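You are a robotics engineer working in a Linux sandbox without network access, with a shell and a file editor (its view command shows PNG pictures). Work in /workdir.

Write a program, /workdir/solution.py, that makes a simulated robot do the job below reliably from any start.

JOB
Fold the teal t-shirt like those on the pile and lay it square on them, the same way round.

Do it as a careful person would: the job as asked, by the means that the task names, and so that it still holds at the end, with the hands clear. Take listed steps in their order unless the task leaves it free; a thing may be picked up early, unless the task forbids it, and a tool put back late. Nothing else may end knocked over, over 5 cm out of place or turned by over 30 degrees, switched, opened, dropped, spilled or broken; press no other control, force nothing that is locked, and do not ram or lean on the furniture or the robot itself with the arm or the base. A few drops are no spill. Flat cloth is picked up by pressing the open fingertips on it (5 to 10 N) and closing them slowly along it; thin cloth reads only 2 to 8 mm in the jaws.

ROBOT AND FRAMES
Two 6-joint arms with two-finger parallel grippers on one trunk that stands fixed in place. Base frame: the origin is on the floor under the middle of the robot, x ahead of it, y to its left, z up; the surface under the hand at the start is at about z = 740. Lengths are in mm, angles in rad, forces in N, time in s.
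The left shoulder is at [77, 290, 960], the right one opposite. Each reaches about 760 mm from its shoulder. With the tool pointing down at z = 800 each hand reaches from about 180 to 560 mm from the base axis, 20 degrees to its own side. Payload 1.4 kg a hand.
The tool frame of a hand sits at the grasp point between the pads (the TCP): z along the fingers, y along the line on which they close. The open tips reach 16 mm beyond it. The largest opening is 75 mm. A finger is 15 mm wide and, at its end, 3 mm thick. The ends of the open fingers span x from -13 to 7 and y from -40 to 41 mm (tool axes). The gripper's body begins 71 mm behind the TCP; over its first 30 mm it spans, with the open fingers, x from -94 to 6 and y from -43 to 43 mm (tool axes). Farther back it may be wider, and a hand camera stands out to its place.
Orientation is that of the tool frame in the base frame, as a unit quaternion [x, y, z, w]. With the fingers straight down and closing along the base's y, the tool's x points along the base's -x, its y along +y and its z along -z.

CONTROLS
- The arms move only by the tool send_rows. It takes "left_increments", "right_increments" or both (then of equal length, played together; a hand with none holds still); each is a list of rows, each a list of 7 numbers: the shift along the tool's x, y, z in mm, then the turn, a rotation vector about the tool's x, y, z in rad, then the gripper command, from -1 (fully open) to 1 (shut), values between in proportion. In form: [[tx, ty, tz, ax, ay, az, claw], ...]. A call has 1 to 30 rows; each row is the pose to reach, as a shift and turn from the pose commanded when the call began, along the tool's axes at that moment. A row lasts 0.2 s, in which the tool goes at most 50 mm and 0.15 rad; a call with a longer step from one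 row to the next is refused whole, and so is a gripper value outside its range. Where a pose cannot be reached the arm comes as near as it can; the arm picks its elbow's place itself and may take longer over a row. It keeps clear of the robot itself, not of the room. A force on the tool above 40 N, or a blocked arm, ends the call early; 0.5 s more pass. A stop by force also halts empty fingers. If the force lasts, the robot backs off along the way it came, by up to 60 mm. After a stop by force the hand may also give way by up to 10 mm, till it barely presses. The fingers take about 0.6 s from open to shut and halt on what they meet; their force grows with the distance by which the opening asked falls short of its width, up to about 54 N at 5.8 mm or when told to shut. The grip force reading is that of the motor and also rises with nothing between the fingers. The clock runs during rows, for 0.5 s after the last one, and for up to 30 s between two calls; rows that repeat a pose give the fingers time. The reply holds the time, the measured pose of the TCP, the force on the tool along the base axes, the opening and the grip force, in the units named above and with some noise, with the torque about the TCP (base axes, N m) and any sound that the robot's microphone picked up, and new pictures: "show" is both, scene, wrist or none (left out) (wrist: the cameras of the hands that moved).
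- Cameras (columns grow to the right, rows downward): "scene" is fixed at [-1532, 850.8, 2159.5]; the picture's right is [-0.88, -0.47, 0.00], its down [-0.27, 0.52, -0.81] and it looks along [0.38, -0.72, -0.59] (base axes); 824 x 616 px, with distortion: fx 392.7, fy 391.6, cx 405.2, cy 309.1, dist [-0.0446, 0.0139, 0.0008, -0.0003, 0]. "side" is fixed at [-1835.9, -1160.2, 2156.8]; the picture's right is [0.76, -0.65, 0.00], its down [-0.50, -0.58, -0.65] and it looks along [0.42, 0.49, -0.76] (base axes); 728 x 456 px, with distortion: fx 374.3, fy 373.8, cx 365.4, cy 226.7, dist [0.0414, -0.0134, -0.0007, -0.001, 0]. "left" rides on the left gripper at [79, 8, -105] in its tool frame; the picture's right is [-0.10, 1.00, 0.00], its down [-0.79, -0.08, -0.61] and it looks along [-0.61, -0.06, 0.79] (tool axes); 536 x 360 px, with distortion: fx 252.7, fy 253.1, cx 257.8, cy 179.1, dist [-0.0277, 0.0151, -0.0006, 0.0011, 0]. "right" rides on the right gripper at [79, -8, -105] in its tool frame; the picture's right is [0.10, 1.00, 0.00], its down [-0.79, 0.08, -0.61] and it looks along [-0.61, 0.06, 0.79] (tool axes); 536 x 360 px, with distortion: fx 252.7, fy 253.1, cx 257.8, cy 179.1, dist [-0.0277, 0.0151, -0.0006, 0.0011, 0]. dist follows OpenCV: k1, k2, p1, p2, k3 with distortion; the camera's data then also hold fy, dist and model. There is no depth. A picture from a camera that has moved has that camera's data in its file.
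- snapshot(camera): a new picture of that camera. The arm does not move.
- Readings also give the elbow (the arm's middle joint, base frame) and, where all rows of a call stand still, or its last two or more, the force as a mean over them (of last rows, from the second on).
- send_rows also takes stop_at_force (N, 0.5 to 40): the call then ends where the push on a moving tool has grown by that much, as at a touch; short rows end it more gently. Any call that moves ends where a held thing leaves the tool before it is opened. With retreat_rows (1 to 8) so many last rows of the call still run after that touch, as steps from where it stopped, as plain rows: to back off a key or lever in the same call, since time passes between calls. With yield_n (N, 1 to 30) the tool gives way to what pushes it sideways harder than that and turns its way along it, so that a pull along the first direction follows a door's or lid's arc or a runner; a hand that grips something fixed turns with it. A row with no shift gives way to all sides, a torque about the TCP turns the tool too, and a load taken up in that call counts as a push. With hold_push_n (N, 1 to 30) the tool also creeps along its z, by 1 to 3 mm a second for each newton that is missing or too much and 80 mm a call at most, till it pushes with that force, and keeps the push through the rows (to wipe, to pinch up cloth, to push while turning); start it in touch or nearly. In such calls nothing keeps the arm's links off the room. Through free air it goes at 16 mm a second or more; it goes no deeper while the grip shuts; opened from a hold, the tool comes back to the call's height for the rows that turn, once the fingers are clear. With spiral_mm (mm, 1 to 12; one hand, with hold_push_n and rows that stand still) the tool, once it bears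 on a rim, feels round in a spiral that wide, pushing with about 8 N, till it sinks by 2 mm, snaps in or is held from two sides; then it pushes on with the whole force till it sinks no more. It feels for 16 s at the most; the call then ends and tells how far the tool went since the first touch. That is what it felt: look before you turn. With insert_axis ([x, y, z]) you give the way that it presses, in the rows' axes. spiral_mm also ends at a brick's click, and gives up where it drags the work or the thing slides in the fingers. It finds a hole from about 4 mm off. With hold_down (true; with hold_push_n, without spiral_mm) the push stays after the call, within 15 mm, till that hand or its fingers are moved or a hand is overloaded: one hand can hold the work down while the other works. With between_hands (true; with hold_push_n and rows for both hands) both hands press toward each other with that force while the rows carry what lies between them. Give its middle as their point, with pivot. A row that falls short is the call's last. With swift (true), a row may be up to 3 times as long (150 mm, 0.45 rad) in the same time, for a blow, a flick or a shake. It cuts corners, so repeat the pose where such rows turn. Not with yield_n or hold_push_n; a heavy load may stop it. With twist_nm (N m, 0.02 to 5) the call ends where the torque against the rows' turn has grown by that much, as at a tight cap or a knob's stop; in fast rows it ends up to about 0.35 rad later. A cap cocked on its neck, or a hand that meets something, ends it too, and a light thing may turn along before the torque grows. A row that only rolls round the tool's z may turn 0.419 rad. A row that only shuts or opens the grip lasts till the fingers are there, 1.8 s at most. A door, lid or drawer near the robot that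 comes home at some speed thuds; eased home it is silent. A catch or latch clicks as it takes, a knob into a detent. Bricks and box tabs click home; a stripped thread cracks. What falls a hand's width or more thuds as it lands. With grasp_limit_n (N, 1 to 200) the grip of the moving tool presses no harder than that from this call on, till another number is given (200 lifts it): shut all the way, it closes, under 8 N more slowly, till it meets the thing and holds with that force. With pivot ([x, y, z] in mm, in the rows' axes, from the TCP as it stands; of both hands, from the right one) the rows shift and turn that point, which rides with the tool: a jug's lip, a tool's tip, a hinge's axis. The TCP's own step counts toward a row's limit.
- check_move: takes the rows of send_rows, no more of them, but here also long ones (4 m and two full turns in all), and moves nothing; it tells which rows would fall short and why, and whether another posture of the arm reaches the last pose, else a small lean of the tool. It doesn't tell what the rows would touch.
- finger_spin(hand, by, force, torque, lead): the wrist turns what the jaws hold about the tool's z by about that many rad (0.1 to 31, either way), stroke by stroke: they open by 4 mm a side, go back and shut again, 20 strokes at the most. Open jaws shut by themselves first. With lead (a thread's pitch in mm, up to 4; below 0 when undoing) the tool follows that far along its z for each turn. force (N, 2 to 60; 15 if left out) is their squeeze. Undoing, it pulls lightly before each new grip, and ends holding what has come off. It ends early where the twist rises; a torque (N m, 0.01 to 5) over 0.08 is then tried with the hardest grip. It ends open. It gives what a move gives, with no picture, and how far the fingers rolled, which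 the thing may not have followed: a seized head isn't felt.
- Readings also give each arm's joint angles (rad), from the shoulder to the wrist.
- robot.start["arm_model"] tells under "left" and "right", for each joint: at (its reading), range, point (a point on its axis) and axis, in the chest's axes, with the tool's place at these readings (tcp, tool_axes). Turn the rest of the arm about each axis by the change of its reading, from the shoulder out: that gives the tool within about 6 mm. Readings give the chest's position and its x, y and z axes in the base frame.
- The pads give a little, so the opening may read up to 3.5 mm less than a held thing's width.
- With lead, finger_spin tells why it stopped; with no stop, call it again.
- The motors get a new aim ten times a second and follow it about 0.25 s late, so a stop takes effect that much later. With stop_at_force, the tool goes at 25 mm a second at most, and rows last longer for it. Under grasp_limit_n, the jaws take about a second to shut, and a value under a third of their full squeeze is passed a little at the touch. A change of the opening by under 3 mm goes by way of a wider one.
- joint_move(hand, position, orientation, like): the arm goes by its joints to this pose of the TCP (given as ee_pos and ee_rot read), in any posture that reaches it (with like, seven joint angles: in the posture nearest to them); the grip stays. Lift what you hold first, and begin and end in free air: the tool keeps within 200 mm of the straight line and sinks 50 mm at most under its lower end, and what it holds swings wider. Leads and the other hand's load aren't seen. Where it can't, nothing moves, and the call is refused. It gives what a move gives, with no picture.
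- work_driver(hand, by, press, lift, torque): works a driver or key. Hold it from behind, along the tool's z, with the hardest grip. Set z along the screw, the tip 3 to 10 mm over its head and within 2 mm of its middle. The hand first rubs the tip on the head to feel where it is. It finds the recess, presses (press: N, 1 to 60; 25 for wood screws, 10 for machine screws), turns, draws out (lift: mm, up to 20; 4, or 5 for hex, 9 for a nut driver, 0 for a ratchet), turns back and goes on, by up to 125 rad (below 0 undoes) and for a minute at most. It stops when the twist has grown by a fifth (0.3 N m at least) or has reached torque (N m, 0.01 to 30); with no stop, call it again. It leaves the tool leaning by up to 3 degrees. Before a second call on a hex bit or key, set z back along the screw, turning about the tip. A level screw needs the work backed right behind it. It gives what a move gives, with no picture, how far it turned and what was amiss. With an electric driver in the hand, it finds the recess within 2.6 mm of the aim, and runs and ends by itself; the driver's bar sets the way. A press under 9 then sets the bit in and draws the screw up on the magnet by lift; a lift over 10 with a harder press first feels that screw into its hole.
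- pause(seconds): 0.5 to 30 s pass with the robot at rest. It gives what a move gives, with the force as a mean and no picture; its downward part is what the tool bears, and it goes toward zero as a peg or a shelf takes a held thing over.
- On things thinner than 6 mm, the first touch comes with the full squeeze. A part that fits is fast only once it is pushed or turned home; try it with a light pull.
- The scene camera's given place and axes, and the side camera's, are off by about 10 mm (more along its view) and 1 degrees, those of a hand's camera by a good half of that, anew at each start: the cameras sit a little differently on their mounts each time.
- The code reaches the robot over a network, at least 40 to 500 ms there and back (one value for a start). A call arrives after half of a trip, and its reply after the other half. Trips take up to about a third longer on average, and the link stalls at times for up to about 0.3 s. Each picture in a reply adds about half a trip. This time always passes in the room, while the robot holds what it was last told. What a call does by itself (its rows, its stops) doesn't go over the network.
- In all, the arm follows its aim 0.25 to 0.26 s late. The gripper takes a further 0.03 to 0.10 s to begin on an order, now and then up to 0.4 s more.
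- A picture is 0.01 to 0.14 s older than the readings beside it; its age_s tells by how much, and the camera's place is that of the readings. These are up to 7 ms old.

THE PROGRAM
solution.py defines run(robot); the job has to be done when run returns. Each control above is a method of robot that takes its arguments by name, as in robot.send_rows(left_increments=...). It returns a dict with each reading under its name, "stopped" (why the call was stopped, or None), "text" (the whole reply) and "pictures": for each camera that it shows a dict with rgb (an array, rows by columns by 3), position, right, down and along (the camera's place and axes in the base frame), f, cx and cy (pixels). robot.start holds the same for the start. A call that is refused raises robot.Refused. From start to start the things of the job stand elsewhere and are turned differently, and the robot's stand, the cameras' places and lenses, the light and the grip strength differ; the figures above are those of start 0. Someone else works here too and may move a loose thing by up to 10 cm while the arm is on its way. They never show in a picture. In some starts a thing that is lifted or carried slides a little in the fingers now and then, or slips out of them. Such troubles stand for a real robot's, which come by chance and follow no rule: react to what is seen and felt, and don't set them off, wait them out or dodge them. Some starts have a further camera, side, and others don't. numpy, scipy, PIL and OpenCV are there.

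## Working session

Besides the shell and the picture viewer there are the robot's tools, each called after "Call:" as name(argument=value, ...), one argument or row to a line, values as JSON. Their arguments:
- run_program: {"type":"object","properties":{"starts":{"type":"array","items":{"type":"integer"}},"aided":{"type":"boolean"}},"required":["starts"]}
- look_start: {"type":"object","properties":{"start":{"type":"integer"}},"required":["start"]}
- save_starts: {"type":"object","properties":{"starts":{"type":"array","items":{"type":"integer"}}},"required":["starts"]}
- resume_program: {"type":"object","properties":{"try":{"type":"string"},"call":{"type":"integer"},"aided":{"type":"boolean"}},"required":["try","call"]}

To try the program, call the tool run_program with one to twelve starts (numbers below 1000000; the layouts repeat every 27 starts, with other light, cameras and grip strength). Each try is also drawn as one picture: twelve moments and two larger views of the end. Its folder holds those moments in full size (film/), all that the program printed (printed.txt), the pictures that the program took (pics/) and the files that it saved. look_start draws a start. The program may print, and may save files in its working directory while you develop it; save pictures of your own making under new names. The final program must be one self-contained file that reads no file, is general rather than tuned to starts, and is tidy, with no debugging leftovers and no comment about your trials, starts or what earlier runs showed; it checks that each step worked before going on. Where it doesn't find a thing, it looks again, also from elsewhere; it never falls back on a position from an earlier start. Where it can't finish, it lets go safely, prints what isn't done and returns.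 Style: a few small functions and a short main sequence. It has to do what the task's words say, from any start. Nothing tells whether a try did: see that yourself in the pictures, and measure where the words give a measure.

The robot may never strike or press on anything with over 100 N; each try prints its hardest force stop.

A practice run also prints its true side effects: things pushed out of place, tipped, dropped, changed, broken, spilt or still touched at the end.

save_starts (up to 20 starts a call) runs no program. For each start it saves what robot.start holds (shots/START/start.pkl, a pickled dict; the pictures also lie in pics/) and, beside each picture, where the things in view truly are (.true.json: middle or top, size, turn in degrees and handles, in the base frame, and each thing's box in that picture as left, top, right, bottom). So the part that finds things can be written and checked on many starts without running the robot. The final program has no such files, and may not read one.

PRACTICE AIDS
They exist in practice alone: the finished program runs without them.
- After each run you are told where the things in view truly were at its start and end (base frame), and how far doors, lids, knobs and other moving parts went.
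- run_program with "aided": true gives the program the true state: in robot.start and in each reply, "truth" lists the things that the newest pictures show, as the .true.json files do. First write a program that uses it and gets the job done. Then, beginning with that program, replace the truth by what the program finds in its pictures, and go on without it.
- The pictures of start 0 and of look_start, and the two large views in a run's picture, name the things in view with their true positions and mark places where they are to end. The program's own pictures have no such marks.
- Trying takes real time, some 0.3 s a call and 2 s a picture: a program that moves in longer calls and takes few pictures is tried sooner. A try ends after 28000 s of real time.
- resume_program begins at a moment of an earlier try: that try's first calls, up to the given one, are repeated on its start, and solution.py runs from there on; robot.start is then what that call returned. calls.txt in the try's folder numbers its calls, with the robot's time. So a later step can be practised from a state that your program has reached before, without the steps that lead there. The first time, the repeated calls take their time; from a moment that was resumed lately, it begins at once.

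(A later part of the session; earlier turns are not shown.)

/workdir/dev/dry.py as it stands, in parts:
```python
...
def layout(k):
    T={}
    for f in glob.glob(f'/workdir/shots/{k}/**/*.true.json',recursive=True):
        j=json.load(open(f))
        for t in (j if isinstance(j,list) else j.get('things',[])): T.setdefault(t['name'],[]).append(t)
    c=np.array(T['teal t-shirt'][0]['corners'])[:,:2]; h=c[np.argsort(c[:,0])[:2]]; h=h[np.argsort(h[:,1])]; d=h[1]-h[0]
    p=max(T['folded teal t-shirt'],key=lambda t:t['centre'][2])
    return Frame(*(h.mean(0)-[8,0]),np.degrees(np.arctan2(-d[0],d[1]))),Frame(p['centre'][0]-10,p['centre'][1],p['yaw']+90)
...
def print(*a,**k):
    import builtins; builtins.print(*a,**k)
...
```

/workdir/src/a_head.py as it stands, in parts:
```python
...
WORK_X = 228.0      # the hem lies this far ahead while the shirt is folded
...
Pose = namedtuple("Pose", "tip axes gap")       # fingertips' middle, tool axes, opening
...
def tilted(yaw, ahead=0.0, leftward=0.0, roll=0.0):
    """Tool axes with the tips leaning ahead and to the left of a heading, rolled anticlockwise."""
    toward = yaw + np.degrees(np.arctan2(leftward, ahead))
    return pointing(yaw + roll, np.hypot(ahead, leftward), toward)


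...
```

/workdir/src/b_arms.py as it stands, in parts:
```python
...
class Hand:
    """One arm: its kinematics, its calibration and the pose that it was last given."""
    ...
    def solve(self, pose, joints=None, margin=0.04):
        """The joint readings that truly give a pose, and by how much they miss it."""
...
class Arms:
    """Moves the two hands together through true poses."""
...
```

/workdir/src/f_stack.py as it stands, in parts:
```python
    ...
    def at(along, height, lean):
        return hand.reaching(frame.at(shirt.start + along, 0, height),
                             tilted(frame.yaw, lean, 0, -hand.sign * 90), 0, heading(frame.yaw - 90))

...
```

View /workdir/dev/s.png

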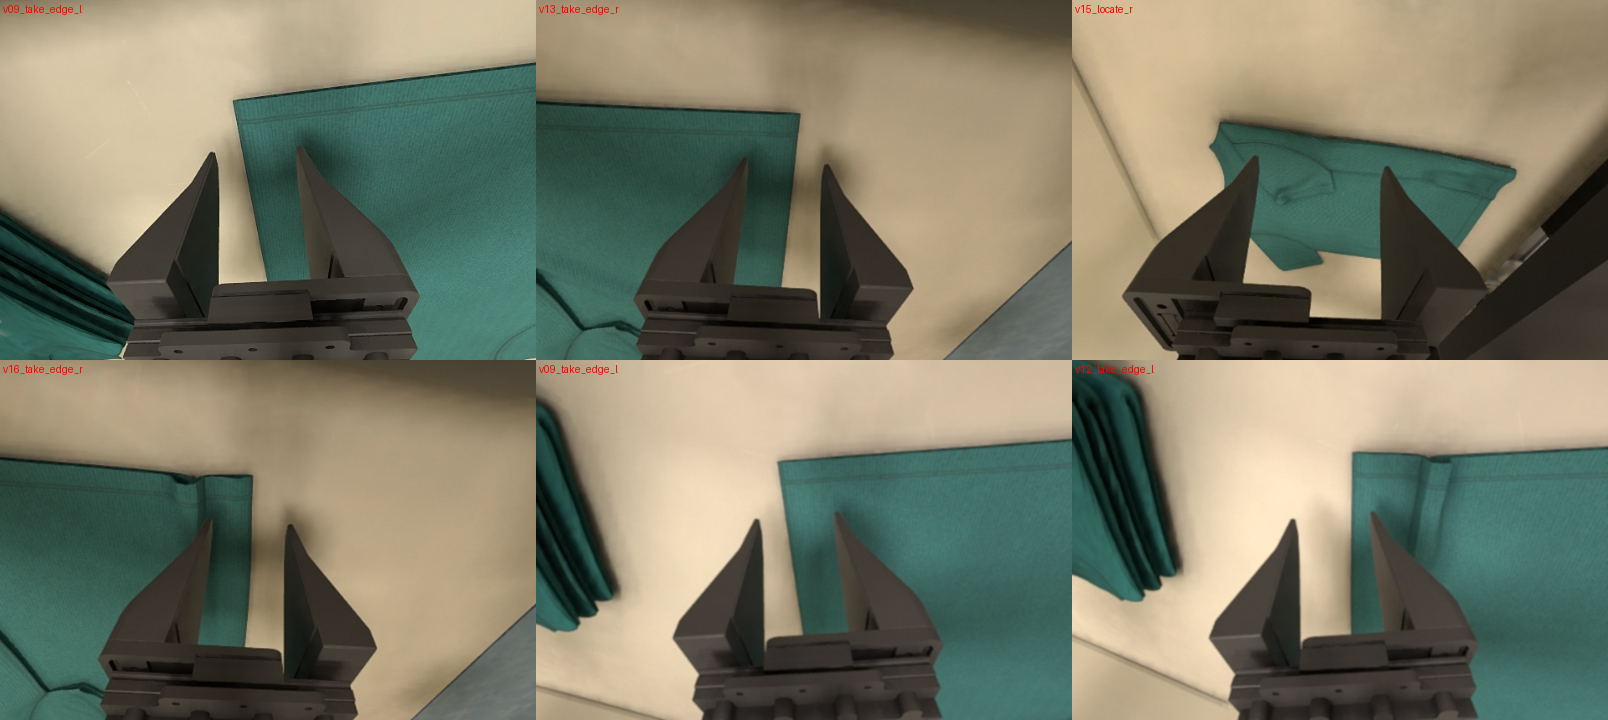

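```bash
cd /workdir && diff <(sed -n '1,/^def press/p' runs/018_start0/solution.py) <(sed -n '1,/^def press/p' runs/021_start0/solution.py) | head -230
```

```text
2a3
> from contextlib import suppress
12a14
> PILE_TOP = 62.0     # height of the pile above the table
75,77c77,92
< def mirrored(half):
<     half = np.array(half, float)
<     return np.vstack([half, half[half[:, 1] > 0][::-1] * [1, -1]])
---
> def joined(left, right):
>     """A whole outline from its two halves."""
>     right = np.array(right, float)
>     return np.vstack([left, right[right[:, 1] > 0][::-1] * [1, -1]])
> 
> 
> class Shirt(namedtuple("Shirt", "frame spread width start", defaults=((1, -1), 186.0, 0.0))):
>     """The shirt on the table: its frame, the sides that are still spread out (1 left, -1 right),
>     its width between the side folds, and how far along its near end lies."""
> 
>     def outline(self):
>         folded = [(self.start, self.width / 2), (422, self.width / 2)] + SHIRT_HALF[-4:]
>         return joined(*(SHIRT_HALF if side in self.spread else folded for side in (1, -1)))
> 
>     def beyond(self, points):
>         return outside(self.frame.local(points), self.outline())
91,92c106,107
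< SHIRT = mirrored(SHIRT_HALF)
< FOLDED = mirrored(FOLDED_HALF)
---
> SHIRT = joined(SHIRT_HALF, SHIRT_HALF)
> FOLDED = joined(FOLDED_HALF, FOLDED_HALF)
113a129
>         self.taken_at = None            # where it last pinched the cloth
163c179
<         leans = np.arange(0, 66, 3)
---
>         tip, leans = np.array(tip, float), np.arange(0, 66, 3)
169c185
<             pose = Pose(np.array(tip, float), turn(lean * hinge / np.linalg.norm(hinge)) @ axes, gap)
---
>             pose = Pose(tip, turn(lean * hinge / np.linalg.norm(hinge)) @ axes, gap)
171c187
<             if miss < 1 and joints[2] > 0.55:
---
>             if miss < 1 and joints[2] > 0.95:
252,254c268,274
<     def snapshot(self, hand):
<         self.reply = {**self.reply, "pictures": self.robot.snapshot(camera=hand.side)["pictures"]}
<         return self.views([hand])[0]
---
>     def settle(self):
>         """Ties the robot's own aim to the pose that was last given; in free air only."""
>         for hand in self.hands:
>             with suppress(self.robot.Refused):
>                 self.reply = self.robot.joint_move(
>                     hand=hand.side, position=hand.sent[0].tolist(),
>                     orientation=Rotation.from_matrix(hand.sent[1]).as_quat().tolist())
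263,269c283
<         return self.reply[hand.side + "_gripper_width"] > 0.8
< 
<     def measured(self, hand):
<         """The hand's true pose by the last readings."""
<         pose = hand.pose_at(hand.read_joints(self.reply))
<         return pose._replace(gap=self.reply[hand.side + "_gripper_width"])
< 
---
>         return hand.gap == 0 and self.reply[hand.side + "_gripper_width"] > 0.8
295c309,310
<         clear = ((outer > 1.7 * inner) & (outer > 90) & (line > 6).all(1)
---
>         lit = np.where(line[:, 1] < 0.37 * len(red), 45, 90)    # lower down, dim may be a finger
>         clear = ((outer > 1.7 * inner) & (outer > lit) & (line > 6).all(1)
405c420,421
<     return shirt, max(np.median(np.abs(outline_misses(v, s, shirt))) for v, s in zip(views, sights) if len(s))
---
>     return shirt, max(np.median(np.abs(outline_misses(v, s, shirt))) if len(s) > 20 else np.inf
>                       for v, s in zip(views, sights))
409,415c425,444
< def edge_points(views, height):
<     """The teal edges of the views, put on the level `height` above the table."""
<     points = [np.zeros((0, 3))]
<     for view in views:
<         camera = view.hand.camera(view)
<         points += [on_level(camera, rays(camera, p), height) for p in cloth_edges(view.picture["rgb"])]
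<     return np.vstack(points)
---
> def survey(arms):
>     """Looks at the flat shirt from several sides and calibrates the arms on it."""
>     middle, others = 40.0, [220.0, -140.0, 40.0]
>     while others:
>         views = []
>         for x, y, yaw, lean in ((330, 150, 0, 0), (390, 240, 45, 0), (420, 270, 90, 10)):
>             views += arms.move({h: [h.reaching([x, middle + h.sign * y, 935], pointing(-h.sign * yaw, lean), OPEN)]
>                                 for h in arms.hands}, rest=2, look=True)
>         middle, frame = others.pop(0), guess_shirt(views)
>         if frame is not None:
>             frame, miss = calibrate(arms.hands, views, frame)
>             if miss < 2.5:
>                 return Shirt(frame)
>             middle = np.clip(frame.at(220, 0)[1], -140, 220)
>     raise Trouble("no flat teal shirt is to be seen")
> 
> 
> def edge_points(view, height, wanted=len, most=150):
>     """The edges of the wanted teal patches, put on the level `height` above the table."""
>     return on_level(view.hand.camera(view), edge_sights(view, wanted, height, most), height)
426,428c455,488
< def fit_outline(points, outline, frame):
<     place, miss = fitted(lambda x: outside(Frame(*x).local(points), outline), frame)
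<     return Frame(*place[:2], (place[2] + 180) % 360 - 180), miss
---
> def overview(arms, shirt):
>     """The shirt's edge points from two views, from each those on the side that faces the camera."""
>     frame, middle, kept = shirt.frame, 220 + shirt.start / 3, []
>     poses = {h: [h.reaching(frame.at(middle - h.sign * 40, h.sign * 175, 190),
>                             pointing(frame.yaw - h.sign * 90), OPEN)] for h in arms.hands}
>     for view in arms.move(poses, rest=2, look=True):
>         points = edge_points(view, 3 if view.hand.sign in shirt.spread else 6,
>                              lambda p: np.percentile(shirt.beyond(p), 30) < 45, 300)
>         kept.append(points[view.hand.sign * frame.local(points)[:, 1] > -15])
>     return thinned(np.vstack(kept), 300)
> 
> 
> def locate(arms, shirt):
>     """Finds the shirt anew, and checks that it is folded as far as it is thought to be."""
>     def placed(x):
>         return Shirt(Frame(*x[:3]), shirt.spread, *x[3:])
> 
>     known = np.array([*shirt.frame, shirt.width, shirt.start])
>     guess = known
>     for _ in range(3):
>         points = overview(arms, placed(guess))
>         if len(points) < 80:
>             guess = known + [60, 0, 0, 0, 0]
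>             continue
>         x, miss = fitted(lambda x: np.r_[placed(x).beyond(points), (x - known)[3:] / 4], guess, (50, 15, 3))
>         found, moved, guess = placed(x), np.linalg.norm((x - guess)[:2]), x
>         if np.median(miss) < 4.5 and moved < 40:
>             loose = ~np.isin(np.sign(found.frame.local(points)[:, 1]), shirt.spread) & (found.beyond(points) > 35)
>             if loose.sum() > 12 or np.abs(x - known)[3:].max() > 45:
>                 raise Trouble("a fold is not where it should be")
>             return found
>         if np.linalg.norm((x - known)[:2]) > 160:
>             guess = known
>     raise Trouble("the shirt does not lie as expected")
431c491
< def edge_shift(view, frame, outline, spot, height):
---
> def edge_shift(view, shirt, spot, height):
433,434c493,494
<     points = edge_points([view], height)
<     points = thinned(points[np.linalg.norm(points - spot, axis=1) < 110], 120)
---
>     points = edge_points(view, height, most=1000)
>     points = thinned(points[np.linalg.norm(points - spot, axis=1) < 75], 120)
436,437c496
<         shift, miss = fitted(lambda x: np.r_[outside(frame.local(points[:, :2] - x), outline), 0.3 * x],
<                              [0.0, 0.0])
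---
>         shift, miss = fitted(lambda x: np.r_[shirt.beyond(points[:, :2] - x), 0.5 * x], [0.0, 0.0])
443,493c502,517
< def survey(arms):
<     """Looks at the flat shirt from several sides, calibrates the arms on it and returns its frame."""
<     views = []
<     for x, y, yaw, lean in ((330, 150, 0, 0), (390, 240, 45, 0), (420, 270, 90, 10)):
<         views += arms.move({h: [Pose(np.array([x, h.sign * y + 40, 935.0]), pointing(-h.sign * yaw, lean), OPEN)]
<                             for h in arms.hands}, rest=2, look=True)
<     shirt, miss = calibrate(arms.hands, views, guess_shirt(views))
<     return shirt
< 
< 
< def overview(arms, frame, along=220):
<     """One view of the shirt from each side."""
<     return arms.move({h: [h.reaching(frame.at(along - h.sign * 40, h.sign * 175, 190),
<                                      pointing(frame.yaw - h.sign * 90), OPEN)]
<                       for h in arms.hands}, rest=2, look=True)
< 
< 
< def own_side_points(views, frame, height):
<     """Edge points of the shirt, from each view those on the side that faces its camera."""
<     kept = []
<     for view in views:
<         points = edge_points([view], height)
<         along, across = frame.local(points).T * [[1], [view.hand.sign]]
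<         kept.append(points[(across > -15) & (across < 300) & (along > -70) & (along < 520)])
<     return np.vstack(kept)
< 
< 
< def find_flat(arms, shirt, sides):
<     """The shirt's frame by the sides (1 left, -1 right) that still lie spread out."""
<     points = own_side_points(overview(arms, shirt), shirt, 3)
<     points = points[np.isin(np.sign(shirt.local(points)[:, 1]), sides)]
<     shirt, miss = fit_outline(thinned(points, 200), SHIRT, shirt)
<     return shirt
< 
< 
< def strip_outline(width, start=0.0):
<     """The shirt with its sides folded in, from `start` to the collar."""
<     return mirrored([(start, width / 2), (422, width / 2)] + SHIRT_HALF[-4:])
< 
< 
< def find_strip(arms, strip, start):
<     """The frame, width and near end of the shirt once its sides are folded in."""
<     points = thinned(own_side_points(overview(arms, strip, 220 + start / 3), strip, 6), 300)
<     x, miss = fitted(lambda x: outside(Frame(*x[:3]).local(points), strip_outline(*x[3:])), [*strip, 189, start])
<     return Frame(*x[:3]), x[3], x[4]
< 
< 
< def find_pile(arms):
<     hand, near = arms.right, np.array([380.0, -400.0])
<     pose = hand.reaching(np.array([380, -480, 990.0]), pointing(90), OPEN)
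<     for _ in range(2):
---
> def fit_pile(points, guesses):
>     """The pile's frame that brings the most points onto its outline, and their number."""
>     fits = [fitted(lambda x: outside(Frame(*x).local(points), FOLDED), guess) for guess in guesses]
>     (x, y, yaw), miss = min(fits, key=lambda fit: np.log1p((fit[1] / 3) ** 2).sum())
>     return Frame(x, y, (yaw + 180) % 360 - 180), (miss < 5).sum()
> 
> 
> def over_pile(hand, pile, roll, height):
>     """A pose from which the hand's camera sees the whole pile from above."""
>     side, yaw = np.sign(roll), np.clip(pile.yaw * np.sign(roll), -40, 8) * np.sign(roll)
>     return hand.reaching(pile.at(-5, side * 22, height), tilted(yaw, 0, -side * 20, roll), OPEN, heading(yaw - 90))
> 
> 
> def find_pile(arms, shirt):
>     """The hand on the pile's side, and the pile's frame."""
>     def seen(hand, pose):
495,496c519,521
```

```bash
cd /workdir && for r in 018_start0 021_start0 018_start13 021_start13 018_start18 021_start18; do echo == $r; grep -v '^ *fit\|truth' runs/$r/log.txt | awk '/> take_edge/{c++} c==3 || (c==1 && FILENAME=="x")' | head -14 | cut -c1-200; done; head -c 1500 runs/021_start0/calls.txt
```

```text
== 018_start0
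> take_edge
[29] send_rows t=74.0 real 3 r:[265.4, 148.9, 804.5] F[-1.7, -3.5, 0.2] w45.1
       take_edge r aim [254.  137.  783.8] err [-0.9  1.4  2.8]
[30] send_rows t=74.9 real 1 r:[262.8, 148.9, 778.6] F[-0.3, -0.4, 0.5] w45.1
       take_edge r aim [251.9 140.9 760.8] err [-1.7 -3.1  0.3]
> press
[31] send_rows t=76.1 real 6 r:[264.3, 152.2, 763.0] F[0.5, -1.0, 6.8] w45.1
       press r aim [251.9 140.9 738.8] err [0.5 0.7 6.6]
< press {'r': 2.0}
[32] send_rows t=78.1 real 36 r:[266.0, 140.6, 764.2] F[1.4, 3.9, 2.1] w2.7
       take_edge r aim [252.6 118.4 738. ] err [-0.2 11.6  8.6]
< take_edge {'r': '[-2.1  3.9  0. ]'}
[33] send_rows t=80.1 real 49 r:[263.6, 110.3, 768.8] F[1.3, 0.8, 1.2] w2.9
       fold_side r aim [252.7 116.4 754. ] err [-6.  -9.1 -1.6]
== 021_start0
> take_edge
[30] send_rows t=75.4 real 4 r:[252.3, 142.4, 805.6] F[-2.5, -3.5, 0.8] w45.1
       take_edge r aim [241.8 128.8 784.9] err [-1.7  2.6  2.1]
[31] send_rows t=76.2 real 1 r:[248.9, 140.4, 782.3] F[-0.9, -1.2, 0.9] w45.1
       take_edge r aim [240.4 130.5 761.9] err [-3.6 -1.7  2.7]
> press
[32] send_rows t=77.5 real 6 r:[250.1, 143.4, 764.2] F[1.0, -0.2, 6.5] w45.1
       press r aim [240.4 130.5 739.9] err [-3.1  1.6  6.5]
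< press {'r': 2.0}
[33] send_rows t=79.5 real 25 r:[253.3, 130.6, 763.9] F[1.7, 4.3, 2.2] w0.1
       take_edge r aim [241.6 107.9 738. ] err [-1.5 12.1  8.3]
<! take_edge the cloth is not in the fingers
<! fold_side the cloth is not in the fingers
! Trying again: the cloth is not in the fingers.
== 018_start13
> take_edge
[28] send_rows t=73.2 real 3 r:[259.7, 143.2, 804.8] F[-1.7, -4.1, 0.6] w45.0
       take_edge r aim [250.5 134.6 783.2] err [-3.4  3.2  3.7]
[29] send_rows t=74.1 real 1 r:[257.0, 139.2, 773.8] F[-0.9, -2.4, -0.2] w45.0
       take_edge r aim [250.4 136.6 760.2] err [-7.2 -3.8 -4.5]
> press
[30] send_rows t=75.4 real 13 r:[260.9, 146.7, 764.5] F[0.6, 0.7, 5.8] w45.0
       press r aim [250.4 136.6 738.2] err [-3.2  4.1  7.6]
< press {'r': 2.0}
[31] send_rows t=77.4 real 33 r:[261.4, 131.5, 765.8] F[1.8, 5.3, 3.8] w2.1
       take_edge r aim [251.  114.1 738. ] err [-4.  11.8  9.4]
< take_edge {'r': '[-0.1  2.   0. ]'}
[32] send_rows t=79.5 real 36 r:[261.6, 98.9, 771.6] F[1.1, 1.1, 0.5] w2.1
       fold_side r aim [251.1 112.1 754. ] err [-6.2 -9.7 -1.1]
== 021_start13
> take_edge
[36] send_rows t=87.4 real 5 l:[291.1, -139.2, 800.8] F[-2.4, 3.5, 0.7] w45.2
       take_edge l aim [ 285.4 -136.   786.3] err [-4.7 -2.6  2.1]
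[37] send_rows t=88.5 real 6 l:[292.4, -107.1, 766.2] F[2.0, -3.6, -1.1] w45.2
       take_edge l aim [ 288.2 -113.5  763.3] err [-6.7  8.1 -9.1]
> press
[38] send_rows t=89.8 real 24 l:[297.4, -113.7, 763.4] F[0.3, 0.8, 6.6] w45.2
       press l aim [ 288.2 -113.5  741.3] err [-1.1  1.2  9.8]
< press {'l': 2.0}
[39] send_rows t=91.8 real 30 l:[296.9, -106.0, 760.6] F[2.1, -2.6, 2.5] w0.3
       take_edge l aim [283.9 -91.2 738. ] err [  1.9 -13.8  10.5]
<! take_edge the cloth is not in the fingers
<! fold_side the cloth is not in the fingers
! Trying again: the cloth is not in the fingers.
== 018_start18
> take_edge
[29] send_rows t=74.9 real 4 r:[245.1, 139.6, 799.1] F[-1.5, -2.5, -0.1] w45.4
       take_edge r aim [238.2 122.3 784.3] err [-1.5  2.9  2. ]
[30] send_rows t=75.9 real 2 r:[251.7, 143.9, 770.6] F[-1.8, -4.2, -1.2] w45.4
       take_edge r aim [245.5 129.4 761.3] err [-2.   0.8 -3.1]
> press
[31] send_rows t=77.2 real 10 r:[251.2, 140.0, 760.1] F[-0.3, -0.7, 3.6] w45.4
       press r aim [245.5 129.4 739.3] err [-2.2 -3.9  8.2]
[32] send_rows t=78.2 real 14 r:[251.3, 140.2, 759.6] F[-0.2, -0.2, 5.5] w45.5
       press r aim [245.5 129.4 734.9] err [-2.5 -3.  11.9]
< press {'r': 6.4}
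[33] send_rows t=80.3 real 33 r:[252.5, 131.9, 760.5] F[1.5, 4.7, 4.7] w2.9
       take_edge r aim [246.9 106.9 733.6] err [-3.5 10.8 14. ]
< take_edge {'r': '[7.3 7.2 0. ]'}
== 021_start18
> take_edge
[30] send_rows t=72.1 real 48 r:[579.3, -204.5, 802.0] F[0.0, -0.2, 1.5] w44.7
       take_edge r aim [ 569.6 -205.5  786.9] err [-2.  -1.3 -1. ]
[31] send_rows t=73.1 real 27 r:[573.4, -202.7, 781.2] F[-0.9, -0.6, 1.4] w44.7
       take_edge r aim [ 567.  -202.2  763.9] err [-6.5 -2.8  0.8]
> press
[32] send_rows t=74.3 real 35 r:[576.8, -201.6, 763.0] F[-1.4, -0.5, 7.4] w44.7
       press r aim [ 567.  -202.2  741.9] err [-3.1 -1.3  4.7]
< press {'r': 2.0}
[33] send_rows t=76.4 real 53 r:[586.2, -179.5, 761.4] F[-4.3, -0.8, 2.3] w1.9
       take_edge r aim [ 570.2 -179.6  738. ] err [ 4.5 -1.9  7.6]
< take_edge {'r': '[-2.6  3.3  0. ]'}
[34] send_rows t=79.9 real 55 l:[275.1, -124.6, 793.3] F[0.9, -2.3, -1.0] w3.5 r:[563.4, -158.0, 859.7] F[4.2, 0.9, 0.0] w1.9
       fold_side r aim [ 555.4 -161.   849.2] err [-3.4  0.4 -7.5] l aim [ 259.7 -125.3  785.7] err [ 0.   0.6 -7. ]
1 1.9 s send_rows
2 4.8 s send_rows
3 7.6 s send_rows
4 19.9 s send_rows
5 21.2 s send_rows
6 22.2 s send_rows
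7 23.8 s send_rows
8 25.0 s send_rows
9 29.4 s send_rows
10 33.8 s send_rows
11 35.6 s send_rows
12 36.5 s send_rows
13 37.7 s send_rows
14 38.7 s send_rows
15 40.7 s send_rows
16 43.0 s send_rows
17 45.0 s send_rows
18 46.6 s send_rows
19 47.6 s send_rows
20 48.9 s send_rows
21 49.9 s send_rows
22 51.9 s send_rows
23 55.5 s send_rows
24 59.1 s send_rows
25 60.3 s send_rows
26 63.0 s send_rows
27 64.8 s send_rows
28 69.0 s send_rows
29 73.8 s send_rows
30 75.4 s send_rows
31 76.2 s send_rows
32 77.5 s send_rows
33 79.5 s send_rows
34 80.7 s send_rows
35 81.9 s send_rows
36 84.0 s send_rows
37 86.8 s send_rows
38 87.6 s joint_move
39 88.4 s joint_move
40 92.5 s send_rows
41 97.0 s send_rows
42 98.8 s send_rows
43 99.7 s send_rows
44 100.9 s send_rows
45 101.9 s send_rows
46 103.9 s send_rows
47 105.2 s send_rows
48 106.4 s send_rows
49 108.4 s send_rows
50 111.2 s send_rows
51 112.0 s joint_move
52 112.9 s joint_move
53 117.0 s send_rows
54 121.7 s send_rows
55 123.3 s send_rows
56 124.2 s send_rows
57 125.4 s send_rows
58 127.4 s send_rows
59 128.7 s send_rows
60 129.9 s send_rows
61 131.9 s send_rows
62 134.9 s send_rows
63 135.7 s joint_move
64 136.5 s joint_move
65 140.7 s send_rows
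66 145.4 s send_rows
67 147.2 s send_rows
68 148.1 s send_rows
69 149.3 s send_rows
70 150.3 s send_rows
71 152.3 s send_rows
72 154.4 s send_rows
73 156.4 s send_rows
74 158.0 s send_
```

```bash
cd /workdir && diff <(sed -n '/^def press/,$p' runs/018_start0/solution.py) <(sed -n '/^def press/,$p' runs/021_start0/solution.py) | grep -v '^>' | cut -c1-200 | tail -110
```

```text
159c324
<     except Exception: log(traceback.format_exc()[-900:])
---
171a337
179,180c345,349
<         r = f(*a, **k); log('<', name, brief(r))
<         if name.startswith(('find', 'survey')): truth(a[0])
---
183c352,355
< LAST = {}
---
187c359
<     if sys._getframe(2).f_code.co_name != '<genexpr>': log('    fit', sys._getframe(1).f_code.co_name, brief(r))
---
189,197c361,364
< _views = Arms.views
< def views_(self, hands):
<     n = sys._getframe(2).f_code.co_name
<     if n == 'overview': n = sys._getframe(3).f_code.co_name
<     return keep(_views(self, hands), n)
< Arms.views = views_
< _move = Arms.move
< def move_(self, routes, **k):
<     try: return _move(self, routes, **k)
---
200c367
<         log('      ', sys._getframe(1).f_code.co_name, *[f"{h.side[0]} aim {h.pose.tip} err {self.measured(h).tip - h.pose.tip}" for h in routes], *(['apart', a[0], float(a[1]), float(a[2])] if a[0]
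---
202,281c369
< def views_(self, hands):
<     k = 2 + (sys._getframe(2).f_code.co_name == 'move_')
<     k += 2 * (sys._getframe(k).f_code.co_name == 'overview')
<     return keep(_views(self, hands), sys._getframe(k).f_code.co_name)
< Arms.views = views_
< _overview = overview
< def profile(views, frame):
<     for v in views:
<         s = v.hand.sign; p = frame.local(edge_points([v], 6)); p = p[(p[:, 1] * s > 30) & (p[:, 1] * s < 290)]
<         log('    edge', v.hand.side, np.array([np.max(s * p[np.abs(p[:, 0] - u) < 10, 1], initial=0) for u in range(15, 440, 35)]).round())
< def overview(arms, frame, *a):
<     LAST['views'] = _overview(arms, frame, *a); return LAST['views']
< for n in ('survey', 'find_flat', 'find_strip', 'find_pile', 'press', 'take_edge', 'draw_out', 'fold_side', 'fold_in_half'):
<     if n in globals(): traced(n)
< def watch(arms, name):
<     NSHOT[0] += 1
<     cv2.imwrite(f'v{NSHOT[0]:02d}_w{name}.png', arms.robot.snapshot(camera='left')['pictures']['left']['rgb'][::-1, ::-1, ::-1])
< def carry(arms, pack, width, edge, pile, span=60, tilt=18, bite=20, path='far', lean_end=30, lift='over'):
<     R = arms.right; L = 448 - edge - 22
<     def at(u, z, lean): return R.reaching(pack.at(edge + u, 0, z), tilted(pack.yaw, lean, 0, 90), 0, heading(pack.yaw - 90))
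<     grip = at(0, 0, tilt)
<     arms.move({R: [raised(grip, 150, span)], arms.left: [Pose(np.array([430, 240, 900.]), pointing(-90, 48), OPEN)]})
<     take_edge(arms, {R: (grip, heading(pack.yaw))}, pack, strip_outline(width, edge), span, bite, 12)
<     if lift == 'over': arms.move({R: [at(bite + 5, 25, tilt), at(60, 100, tilt), at(100, 170, tilt / 2), at(90, L + 35, 0)]}, look=True)
<     else: arms.move({R: [at(bite - 5, 25, tilt), at(0, 100, tilt), at(0, 170, tilt / 2), at(0, L + 35, 0)]}, look=True)
<     watch(arms, 'lifted')
<     def on_pile(a, H, lean, g=0):
<         return R.reaching(pile.at(a, 0, 62 + H), tilted(pile.yaw, lean, 0, -90), g, heading(pile.yaw - 90))
<     first = on_pile(185 if path == 'far' else 165, L + 10, 0); a = R.pose.tip
<     route = [R.reaching(a + (first.tip - a) * [t, t, 0] + (first.tip - a) * UP * min(1, 3 * t) + [-60 * np.sin(np.pi * t), 0, 0], pointing(pack.yaw + 90 + t * (pile.yaw - pack.yaw - 180)), 0) for t 
<     arms.move({R: route[:2]}, look=True); watch(arms, 'side')
<     arms.move({R: route[2:] + [first]}, look=True); watch(arms, 'above')
<     final = -92
<     if path == 'far':
<         arms.move({R: [on_pile(185, L - 45, 0), on_pile(120, L - 55, 0), on_pile(60, L - 75, 10)]}, step=22); watch(arms, 'mid')
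<         arms.move({R: [on_pile(0, 95, 20), on_pile(-45, 60, lean_end), on_pile(final + 14, 28, lean_end), on_pile(final, 15, lean_end)]}, step=18, look=True)
<     else:
<         arms.move({R: [on_pile(165, L - 25, 0), on_pile(90, L - 25, 0), on_pile(20, 0.87 * L - 10, 10)]}, step=22); watch(arms, 'mid')
<         arms.move({R: [on_pile(-35, 0.65 * L, 20), on_pile(-70, 0.4 * L, lean_end), on_pile(final + 3, 35, lean_end), on_pile(final, 15, lean_end)]}, step=18, look=True)
<     watch(arms, 'down')
<     arms.move({R: [on_pile(final - 6, 17, lean_end, 30), on_pile(final - 22, 50, lean_end, 36), on_pile(final - 10, 130, 0, 36)]}, step=14)
<     watch(arms, 'off')
<     arms.move({R: [R.reaching(pile.at(0, -15, 260), tilted(pile.yaw, 0, 20, -60), OPEN, heading(pile.yaw - 90))]}, rest=2, look=True); truth(arms)
< def carry_side(arms, pack, width, edge, pile, span=65, tilt=20, bite=25, lean_end=30):
<     R = arms.right; L = width - 22; mid = (edge + 440) / 2
<     def at(v, z, lean): return R.reaching(pack.at(mid, v - width / 2, z), tilted(pack.yaw, 0, lean), 0, heading(pack.yaw - 90))
<     grip = at(0, 0, tilt)
<     arms.move({R: [raised(grip, 150, span)], arms.left: [Pose(np.array([400, 200, 900.]), pointing(-90, 48), OPEN)]})
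<     take_edge(arms, {R: (grip, heading(pack.yaw + 90))}, pack, strip_outline(width, edge), span, bite, 10)
<     arms.move({R: [at(bite + 5, 25, tilt), at(45, 100, tilt), at(50, 170, tilt / 2), at(20, L + 80, 0)]}, look=True)
<     watch(arms, 'lifted')
<     def on_pile(v, H, lean, g=0):
<         return R.reaching(pile.at(-3, v, 62 + H), tilted(pile.yaw, 0, -lean), g, heading(pile.yaw - 90))
<     arms.move({R: [on_pile(0, L + 35, -10), on_pile(-165, L + 25, 0)]}, look=True); watch(arms, 'above')
<     final = 75
<     arms.move({R: [on_pile(-165, L - 45, 0), on_pile(-105, L - 50, 0), on_pile(-50, L - 65, 10)]}, step=22); watch(arms, 'mid')
<     arms.move({R: [on_pile(0, 80, 20), on_pile(35, 52, lean_end), on_pile(final - 12, 28, lean_end), on_pile(final, 15, lean_end)]}, step=18, look=True)
<     watch(arms, 'down')
<     arms.move({R: [on_pile(final + 6, 17, lean_end, 30), on_pile(final + 22, 50, lean_end, 36), on_pile(final + 10, 130, 0, 36)]}, step=14)
<     watch(arms, 'off')
<     arms.move({R: [R.reaching(pile.at(0, -15, 260), tilted(pile.yaw, 0, 20, -60), OPEN, heading(pile.yaw - 90))]}, rest=2, look=True); truth(arms)
< VAR = {0: dict(), 27: dict(tilt=40, span=70), 54: dict(tilt=30, span=70, path='arc'), 81: dict(side=1), 108: dict(tilt=10, span=75, bite=35, lift='up'),
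<        3: dict(tilt=30, span=70, lift='up'), 13: dict(side=1, tilt=35), 18: dict(side=1, tilt=10, span=75, bite=35), 19: dict(side=1), 21: dict(tilt=30, span=70), 24: dict(tilt=40, span=70, bite=35)
< def main(robot):
<     k = which(robot); log(VAR.get(k))
<     arms = Arms(Spy(robot))
<     shirt = survey(arms)
<     if shirt.x < WORK_X - 12: shirt = find_flat(arms, draw_out(arms, shirt), (1, -1))
<     first = arms.right if shirt.y > 0 else arms.left
<     goal = Frame(np.clip(shirt.x, WORK_X - 4, WORK_X + 4), 25 * first.sign, 0)
<     fold_side(arms, shirt, goal, first, 88)
<     shirt = find_flat(arms, goal, (-first.sign,)); profile(LAST['views'], shirt)
<     fold_side(arms, shirt, shirt, arms.other(first), 90)
<     strip, width, hem = find_strip(arms, shirt, 0); profile(LAST['views'], strip)
<     fold_in_half(arms, strip, width, hem)
<     pack, width, edge = find_strip(arms, strip, 220); profile(LAST['views'], pack)
<     pile = find_pile(arms)
<     mark(arms, 'pack', pack=pack, width=width, edge=edge, pile=pile)
<     var = dict(VAR.get(k, {}))
<     (carry_side if var.pop('side', 0) else carry)(arms, pack, width, edge, pile, **var)
---
```

```bash
cd /workdir && for k in 21 24 19; do echo "=== $k"; grep -n -B7 -A1 '^<! ' runs/021_start$k/log.txt | cut -c1-330 | head -70; done
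```

```text
=== 21
37-       take_edge r aim [249.  118.3 784.7] err [-5.9  0.9 -1.1]
38-    fit edge_shift ['[-7.4  6.6]', 'miss[0.1 0.3 3.7]']
39-[13] send_rows t=41.7 real 2 r:[259.1, 137.4, 780.2] F[-0.8, 0.3, 1.3] w45.1
40-       take_edge r aim [241.6 124.9 761.7] err [-2.2 -3.2  2. ]
41-> press
42-[14] send_rows t=43.0 real 6 r:[259.0, 139.6, 764.8] F[-0.3, -0.1, 2.6] w45.1 right hand out of reach, approached as far as the arm can: row 2 (row 2: the arm would meet the robot's body; short by 7.0 mm and 0.0 rad)
43-       press r aim [239.3 123.6 747.9] err [0. 0. 0.]
44:<! press a hand could not get where it had to
45:<! take_edge a hand could not get where it had to
46:<! fold_side a hand could not get where it had to
47-! Trying again: a hand could not get where it had to.
--
74-> press
75-[24] send_rows t=64.6 real 2 r:[258.3, 152.4, 774.7] F[0.3, -0.8, 0.8] w44.8
76-       press r aim [240.8 124.4 739.7] err [-2.2 12.4 17. ]
77-[25] send_rows t=65.8 real 7 r:[258.3, 152.5, 767.0] F[-0.2, -1.0, 0.9] w44.8
78-       press r aim [240.8 124.4 732.7] err [-1.7 13.3 17.1]
79-[26] send_rows t=66.9 real 13 r:[258.3, 152.5, 766.8] F[-0.2, -0.9, 2.0] w44.8 right hand out of reach, approached as far as the arm can: row 1 (row 1: the arm would meet the robot's body; short by 4.0 mm and 0.0 rad)
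80-       press r aim [238.7 137.1 749.4] err [0. 0. 0.]
81:<! press a hand could not get where it had to
82:<! take_edge a hand could not get where it had to
83:<! fold_side a hand could not get where it had to
84-! Trying again: a hand could not get where it had to.
--
93-       let_go r aim [235.7 118.7 811.1] err [0. 0. 0.] apart 122 5.7 2.9
94-[31] joint_move t=74.3 real 1 the right forearm leant on something, up to 5 N
95-[32] joint_move t=75.4 real 3
96-< let_go None
97-> locate
98-[33] send_rows t=76.6 real 4 l:[387.0, 248.3, 936.2] F[1.5, 0.8, -1.0] w74.5 r:[255.5, 132.0, 825.8] F[-1.3, -1.9, -0.4] w74.9 left hand out of reach, approached as far as the arm can: row 1 (row 1: the arm would meet the other arm; short by 7.0 mm and 0.087 rad) right hand out of reach, approached as far as the arm can: row 
99-       locate l aim [374.  251.6 918.3] err [0. 0. 0.] r aim [235.7 117.  809.7] err [0. 0. 0.] apart 123 5.7 2.9
100:<! locate a hand could not get where it had to
101-    truth {'centre': [488.0, -10.0, 742.0], 'corners': [[282.0, -206.0, 742.0], [638.0, -239.0, 741.0], [572.0, 250.0, 741.0], [237.0, 123.0, 742.0]], 'top_z': 749.0}
=== 24
73-[25] send_rows t=69.5 real 2 r:[240.1, 159.1, 789.3] F[1.6, 0.9, 0.2] w44.6
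74-       take_edge r aim [234.5 147.5 763. ] err [ 0.1 -3.6  0.3]
75-> press
76-[26] send_rows t=70.9 real 5 r:[240.7, 161.2, 770.0] F[0.3, 0.1, -0.1] w44.6
77-       press r aim [234.5 147.5 741. ] err [ 1.1 -1.7  3.3]
78-[27] send_rows t=71.9 real 11 r:[240.8, 161.7, 769.6] F[0.2, -0.6, 1.5] w44.6 right hand out of reach, approached as far as the arm can: row 1 (row 1: the arm would meet the robot's body; short by 7.0 mm and 0.0 rad)
79-       press r aim [235.8 146.  743.9] err [0. 0. 0.]
80:<! press a hand could not get where it had to
81:<! take_edge a hand could not get where it had to
82:<! fold_side a hand could not get where it had to
83-! Trying again: a hand could not get where it had to.
--
92-       let_go r aim [227.2 122.4 808.7] err [0. 0. 0.] apart 129 5.6 2.9
93-[32] joint_move t=79.3 real 1 the right forearm leant on something, up to 6 N
94-[33] joint_move t=80.3 real 1
95-< let_go None
96-> locate
97-[34] send_rows t=81.8 real 6 l:[371.2, 255.4, 936.6] F[-1.1, -0.2, -0.2] w75.0 r:[235.2, 134.9, 831.6] F[1.5, 2.4, -0.4] w74.5 left hand out of reach, approached as far as the arm can: row 1 (row 1: the arm would meet the other arm; short by 6.0 mm and 0.087 rad) right hand out of reach, approached as far as the arm can: row 
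98-       locate l aim [368.3 249.6 919.3] err [0. 0. 0.] r aim [229.4 119.4 807.7] err [0. 0. 0.] apart 128 5.6 2.9
99:<! locate a hand could not get where it had to
100-    truth {'centre': [456.0, 27.0, 745.0], 'corners': [[240.0, -110.0, 753.0], [645.0, -95.0, 750.0], [560.0, 263.0, 743.0], [218.0, 155.0, 742.0]], 'top_z': 766.0}
=== 19
139-> take_edge
140-[48] send_rows t=115.0 real 4 l:[227.5, 38.6, 803.8] F[0.5, 0.1, 1.2] w44.7 r:[225.5, -90.5, 798.2] F[1.0, 0.4, 0.3] w44.5
141-       take_edge l aim [220.6  41.3 786. ] err [-4.7  3.4 -3.8] r aim [222.9 -82.7 786. ] err [-4.  -3.2 -3.6] apart 123 5.9 5.8
142-    fit edge_shift ['[-11.2  -0. ]', 'miss[1.2 3.  5.6]']
143-    fit edge_shift ['[6.3 0.1]', 'miss[1.  3.9 4.8]']
144-[49] send_rows t=116.2 real 5 l:[217.5, 40.8, 779.9] F[0.5, 0.1, 0.8] w44.7 r:[228.5, -93.5, 769.8] F[-0.4, 1.1, 2.0] w44.5 left hand out of reach, approached as far as the arm can: row 1 (row 1: the arm would meet the robot's body; short by 5.0 mm and 0.0 rad)
145-       take_edge l aim [206.2  47.6 758.5] err [0. 0. 0.] r aim [221.6 -89.8 755. ] err [0. 0. 0.] apart 135 5.9 5.8
146:<! take_edge a hand could not get where it had to
147:<! fold_in_half a hand could not get where it had to
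148-! Trying again: a hand could not get where it had to.
--
197-< locate ['[181.6 -22.    2.2]', [], 209.0, 228.3]
198-< fold_in_half ['[181.6 -22.    2.2]', [], 209.0, 228.3]
199-> find_pile
200-[67] send_rows t=156.0 real 4 r:[375.4, -487.6, 1006.3] F[-0.1, -0.2, -1.6] w74.9
201-       find_pile r aim [ 380. -480.  990.] err [-3.2 -2.1 -1.2]
202-[68] send_rows t=160.2 real 5 l:[391.9, 490.5, 1016.1] F[-2.0, -1.4, -2.0] w74.6
203-       find_pile l aim [380. 480. 990.] err [-1.   2.3  1.6]
204:<! find_pile the right hand does not reach [ 330. -600.  990.]
205-! Trying again: the right hand does not reach [ 330. -600.  990.].
--
222-    truth {'centre': [529.0, -17.0, 752.0], 'corners': [[438.0, -110.0, 765.0], [637.0, -106.0, 744.0], [642.0, 78.0, 744.0], [437.0, 85.0, 751.0]], 'top_z': 784.0}
223-< locate ['[199.5 -30.    2.3]', [], 196.6, 219.9]
224-> find_pile
225-[76] send_rows t=179.1 real 5 r:[377.8, -484.0, 1009.7] F[-0.9, 0.6, -1.6] w74.9
226-       find_pile r aim [ 380. -480.  990.] err [-0.7  0.8  2. ]
227-[77] send_rows t=183.2 real 4 l:[388.7, 491.3, 1013.6] F[-2.0, -1.2, -1.5] w74.6
228-       find_pile l aim [380. 480. 990.] err [-4.2  3.2 -0.8]
229:<! find_pile the right hand does not reach [ 330. -600.  990.]
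230-! Trying again: the right hand does not reach [ 330. -600.  990.].
--
247-    truth {'centre': [529.0, -17.0, 752.0], 'corners': [[438.0, -110.0, 765.0], [637.0, -106.0, 744.0], [642.0, 78.0, 744.0], [437.0, 85.0, 751.0]], 'top_z': 784.0}
248-< locate ['[199.8 -28.3   1.9]', [], 196.8, 219.0]
249-> find_pile
250-[85] send_rows t=202.2 real 4 r:[377.3, -487.6, 1005.4] F[0.4, 0.7, -1.4] w74.9
251-       find_pile r aim [ 380. -480.  990.] err [-1.5 -3.1 -2.1]
252-[86] send_rows t=206.4 real 4 l:[387.7, 491.5, 1013.4] F[-2.6, -1.9, -1.9] w74.6
253-       find_pile l aim [380. 480. 990.] err [-4.8  3.2 -1.1]
254:<! find_pile the right hand does not reach [ 330. -600.  990.]
255-! Trying again: the right hand does not reach [ 330. -600.  990.].
--
272-    truth {'centre': [529.0, -17.0, 752.0], 'corners': [[438.0, -110.0, 765.0], [637.0, -106.0, 744.0], [642.0, 78.0, 744.0], [437.0, 85.0, 751.0]], 'top_z': 784.0}
273-< locate ['[199.3 -29.6   2.2]', [], 196.7, 219.6]
274-> find_pile
275-[94] send_rows t=225.3 real 4 r:[377.8, -485.2, 1004.2] F[-0.1, -0.4, -1.6] w74.9
276-       find_pile r aim [ 380. -480.  990.] err [-0.7 -0.2 -3.8]
277-[95] send_rows t=229.3 real 5 l:[389.0, 491.2, 1014.0] F[-2.5, -0.9, -1.8] w74.6
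278-       find_pile l aim [380. 480. 990.] err [-3.4  3.   0. ]
279:<! find_pile the right hand does not reach [ 330. -600.  990.]
280-> let_go
```

```bash
cd /workdir && for r in runs/018_start* runs/019_start* runs/020_start*; do echo "== $r"; grep -i -B3 -A1 'force\b.*\(above\|40\)\|stopped\|blocked' $r/log.txt | cut -c1-300 | head -8; done
```

```text
== runs/018_start0
== runs/018_start108
== runs/018_start13
== runs/018_start18
== runs/018_start19
== runs/018_start21
== runs/018_start24
== runs/018_start26
[12] send_rows t=32.0 real 25 r:[520.4, -99.1, 779.9] F[-1.0, -1.4, 0.3] w45.1
       take_edge r aim [526.2 -90.1 762.3] err [3.5 2.  5.6]
> press
[13] send_rows t=33.4 real 30 r:[512.6, -101.7, 758.9] F[-1.6, -0.4, 1.2] w45.1 stops so far: 1, the hardest at 40 N stopped in row 3 (right hand): the force on the tool passed its limit at 40 N (the readings are from after the stop); the commanded pose is now the measured one
       press r aim [521.2 -90.9 746.2] err [0. 0. 0.]
--
              "wrist" if look and first + 30 >= total else "none")
              ^^^^^^^^^^^^^^^^^^^^^^^^^^^^^^^^^^^^^^^^^^^^^^^^^^^^
== runs/018_start27
== runs/018_start3
[53] send_rows t=127.5 real 2 r:[453.0, 9.1, 772.5] F[-2.2, 0.0, 6.8] w69.8
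       press r aim [458.5   9.5 747.4] err [-1.9  1.5 13.7] apart 181 5.9 2.9
< press {'r': 10.1}
[54] send_rows t=129.3 real 27 r:[454.9, 10.9, 759.6] F[-1.1, 0.2, 1.7] w5.7 stops so far: 1, the hardest at 40 N stopped in row 6 (right hand): the force on the tool passed its limit at 40 N (the readings are from after the stop); the commanded pose is now the measured one
       take_edge r aim [459.1  12.3 748.4] err [0. 0. 0.] apart 178 5.9 2.9
--
              "wrist" if look and first + 30 >= total else "none")
              ^^^^^^^^^^^^^^^^^^^^^^^^^^^^^^^^^^^^^^^^^^^^^^^^^^^^
== runs/018_start54
== runs/018_start81
== runs/019_start19
== runs/019_start21
== runs/019_start24
== runs/019_start3
== runs/020_start23
```

```bash
cd /workdir && cat > dev/x3.py <<'E'
import re
exec(open('/workdir/dev/dry.py').read().split("NOTES={}")[0])
A=Arms.__new__(Arms); L,R=Hand(st,'left'),Hand(st,'right')
def elbow(h,tip,axes):
    j,m=h.solve(Pose(np.array(tip,float),axes,0),h.zero,0.05)
    return f'{j[2]:.2f}' if m<1 else ' -- '
for k in range(27):
    f,p=layout(k); f0=f; f=f._replace(x=max(f.x,WORK_X)); out=[]
    for side in (1,-1):
        far=R if side==1 else L
        al=28+max(0,208-f.at(28,side*150)[0]); tip=f.at(al,side*(166-13),0); back=np.interp(tip[0],[205,255],[-16,-9])
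        out.append(f'side {side:2d} hem {tip[0]:4.0f},{tip[1]:5.0f} cuff {f.at(330,side*240)[:2].round()} '+' '.join(elbow(far,tip,tilted(f.yaw,back,side*l)) for l in (-6,-3,0)))
    s=min((1,-1), key=lambda s: f.at(0, s * 166) @ [-0.5, s, 0])
    print(k,np.array(f0).round(),'|',out[0 if s==1 else 1],'| other',out[1 if s==1 else 0])
print()
for x in (230,250,270,290):
  for back in (0,-5,-10,-15):
    print(x,back,*[f'y{y}:'+'/'.join(elbow(R,[x,y,740],tilted(0,back,l)) for l in (-6,0)) for y in (80,100,120,140)])
E
python3 dev/x3.py
```

```text
0 [199.  70.  -6.] | side -1 hem  239,  -86 cuff [ 530. -205.] 0.99 1.09 1.18 | other side  1 hem  272,  219 cuff [582. 272.]  --   --   -- 
1 [246.  38.   2.] | side -1 hem  279, -114 cuff [ 583. -193.] 0.48 0.70 0.86 | other side  1 hem  270,  192 cuff [570. 287.]  --   --   -- 
2 [181.  44.  -7.] | side -1 hem  238, -111 cuff [ 528. -232.] 0.70 0.85 0.97 | other side  1 hem  273,  193 cuff [583. 245.]  --   --   -- 
3 [250.  86.   6.] | side -1 hem  293,  -63 cuff [ 603. -119.] 1.02 1.13 1.22 | other side  1 hem  262,  242 cuff [554. 359.]  --   --   -- 
4 [189.  48.  -3.] | side -1 hem  247, -106 cuff [ 543. -211.] 0.79 0.93 1.04 | other side  1 hem  265,  199 cuff [572. 268.]  --   --   -- 
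5 [208.  62.  -1.] | side -1 hem  255,  -92 cuff [ 556. -181.] 0.96 1.07 1.17 | other side  1 hem  257,  214 cuff [560. 299.]  --   --   -- 
6 [173.  48.   3.] | side -1 hem  264, -103 cuff [ 570. -173.] 0.83 0.96 1.08 | other side  1 hem  248,  203 cuff [545. 306.]  --   --   -- 
7 [216.  52.   3.] | side -1 hem  263, -100 cuff [ 569. -172.] 0.86 0.99 1.10 | other side  1 hem  249,  206 cuff [546. 307.]  --   --   -- 
8 [185.  22.   2.] | side -1 hem  262, -130 cuff [ 568. -204.]  --  0.65 0.83 | other side  1 hem  250,  176 cuff [548. 275.]  --   --   -- 
9 [242. 104.  -2.] | side -1 hem  265,  -50 cuff [ 565. -146.] 1.21 1.29 1.37 | other side  1 hem  275,  256 cuff [579. 333.]  --   --   -- 
10 [198.  86.   1.] | side -1 hem  259,  -66 cuff [ 563. -147.] 1.16 1.25 1.33 | other side  1 hem  253,  240 cuff [553. 333.]  --   --   -- 
11 [191.  87.  -2.] | side -1 hem  250,  -67 cuff [ 548. -167.] 1.15 1.24 1.32 | other side  1 hem  262,  239 cuff [568. 313.]  --   --   -- 
12 [215.   1.  19.] | side -1 hem  303, -135 cuff [ 617. -122.]  --  0.48 0.73 | other side  1 hem  207,  155 cuff [465. 333.]  --   --   -- 
13 [188.  24.   9.] | side -1 hem  280, -123 cuff [ 592. -161.] 0.48 0.72 0.88 | other side  1 hem  231,  179 cuff [516. 313.]  --   --   -- 
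14 [187.  76.  -3.] | side -1 hem  247,  -79 cuff [ 543. -184.] 1.06 1.15 1.24 | other side  1 hem  265,  227 cuff [572. 295.]  --   --   -- 
15 [202.  54.  -4.] | side -1 hem  245, -101 cuff [ 540. -209.] 0.85 0.98 1.08 | other side  1 hem  267,  205 cuff [574. 270.]  --   --   -- 
16 [256. 118.   1.] | side -1 hem  288,  -35 cuff [ 591. -116.] 1.21 1.29 1.37 | other side  1 hem  281,  271 cuff [581. 364.]  --   --   -- 
17 [212.  44.   3.] | side -1 hem  263, -107 cuff [ 569. -179.] 0.78 0.92 1.04 | other side  1 hem  249,  199 cuff [546. 300.]  --   --   -- 
18 [166.  34.   1.] | side -1 hem  258, -118 cuff [ 562. -201.] 0.64 0.82 0.95 | other side  1 hem  254,  188 cuff [554. 279.]  --   --   -- 
19 [210.  52.  19.] | side -1 hem  303,  -84 cuff [617. -71.] 0.92 1.05 1.16 | other side  1 hem  207,  206 cuff [465. 384.]  --   --   -- 
20 [254. 145. -16.] | side -1 hem  239,  -10 cuff [ 504. -178.] 1.44 1.50 1.54 | other side  1 hem  324,  284 cuff [638. 283.]  --   --   -- 
21 [226. -35.   7.] | side  1 hem  238,  120 cuff [528. 241.] 0.54 0.74 0.88 | other side -1 hem  273, -184 cuff [ 583. -236.]  --   --   -- 
22 [194.  50.  -2.] | side -1 hem  250, -104 cuff [ 548. -203.] 0.83 0.96 1.07 | other side  1 hem  262,  202 cuff [568. 276.]  --   --   -- 
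23 [202.  84.  12.] | side -1 hem  286,  -61 cuff [599. -85.] 1.14 1.23 1.32 | other side  1 hem  225,  239 cuff [503. 385.]  --   --   -- 
24 [260. 190.  -8.] | side -1 hem  268,   35 cuff [555. -92.] 1.62 1.67 1.72 | other side  1 hem  308,  338 cuff [619. 384.]  --   --   -- 
25 [204.  20.   0.] | side -1 hem  256, -132 cuff [ 559. -219.]  --  0.63 0.81 | other side  1 hem  256,  174 cuff [557. 261.]  --   --   -- 
26 [261. 222. -15.] | side -1 hem  248,   67 cuff [516. -97.] 1.80 1.83 1.87 | other side  1 hem  328,  362 cuff [643. 366.]  --   --   -- 

230 0 y80:1.33/1.50 y100:1.19/1.38 y120:1.03/1.24 y140:0.82/1.09
230 -5 y80:1.26/1.42 y100:1.11/1.30 y120:0.93/1.16 y140:0.68/0.99
230 -10 y80:1.17/1.34 y100:1.01/1.21 y120:0.80/1.06 y140:0.48/0.87
230 -15 y80:1.07/1.25 y100:0.89/1.11 y120:0.63/0.94 y140: -- /0.72
250 0 y80:1.26/1.43 y100:1.11/1.30 y120:0.93/1.16 y140:0.69/1.00
250 -5 y80:1.17/1.35 y100:1.01/1.22 y120:0.81/1.06 y140:0.48/0.88
250 -10 y80:1.07/1.25 y100:0.89/1.11 y120:0.63/0.95 y140: -- /0.73
250 -15 y80:0.95/1.15 y100:0.73/1.00 y120: -- /0.80 y140: -- /0.49
270 0 y80:1.17/1.35 y100:1.01/1.22 y120:0.81/1.07 y140:0.48/0.89
270 -5 y80:1.07/1.26 y100:0.89/1.12 y120:0.64/0.95 y140: -- /0.73
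270 -10 y80:0.95/1.15 y100:0.73/1.00 y120: -- /0.81 y140: -- /0.50
270 -15 y80:0.80/1.03 y100:0.49/0.86 y120: -- /0.60 y140: -- / -- 
290 0 y80:1.08/1.26 y100:0.90/1.13 y120:0.65/0.96 y140: -- /0.75
290 -5 y80:0.95/1.16 y100:0.74/1.01 y120: -- /0.82 y140: -- /0.51
290 -10 y80:0.80/1.03 y100:0.49/0.86 y120: -- /0.61 y140: -- / -- 
290 -15 y80:0.57/0.89 y100: -- /0.66 y120: -- / --  y140: -- / -- 
```

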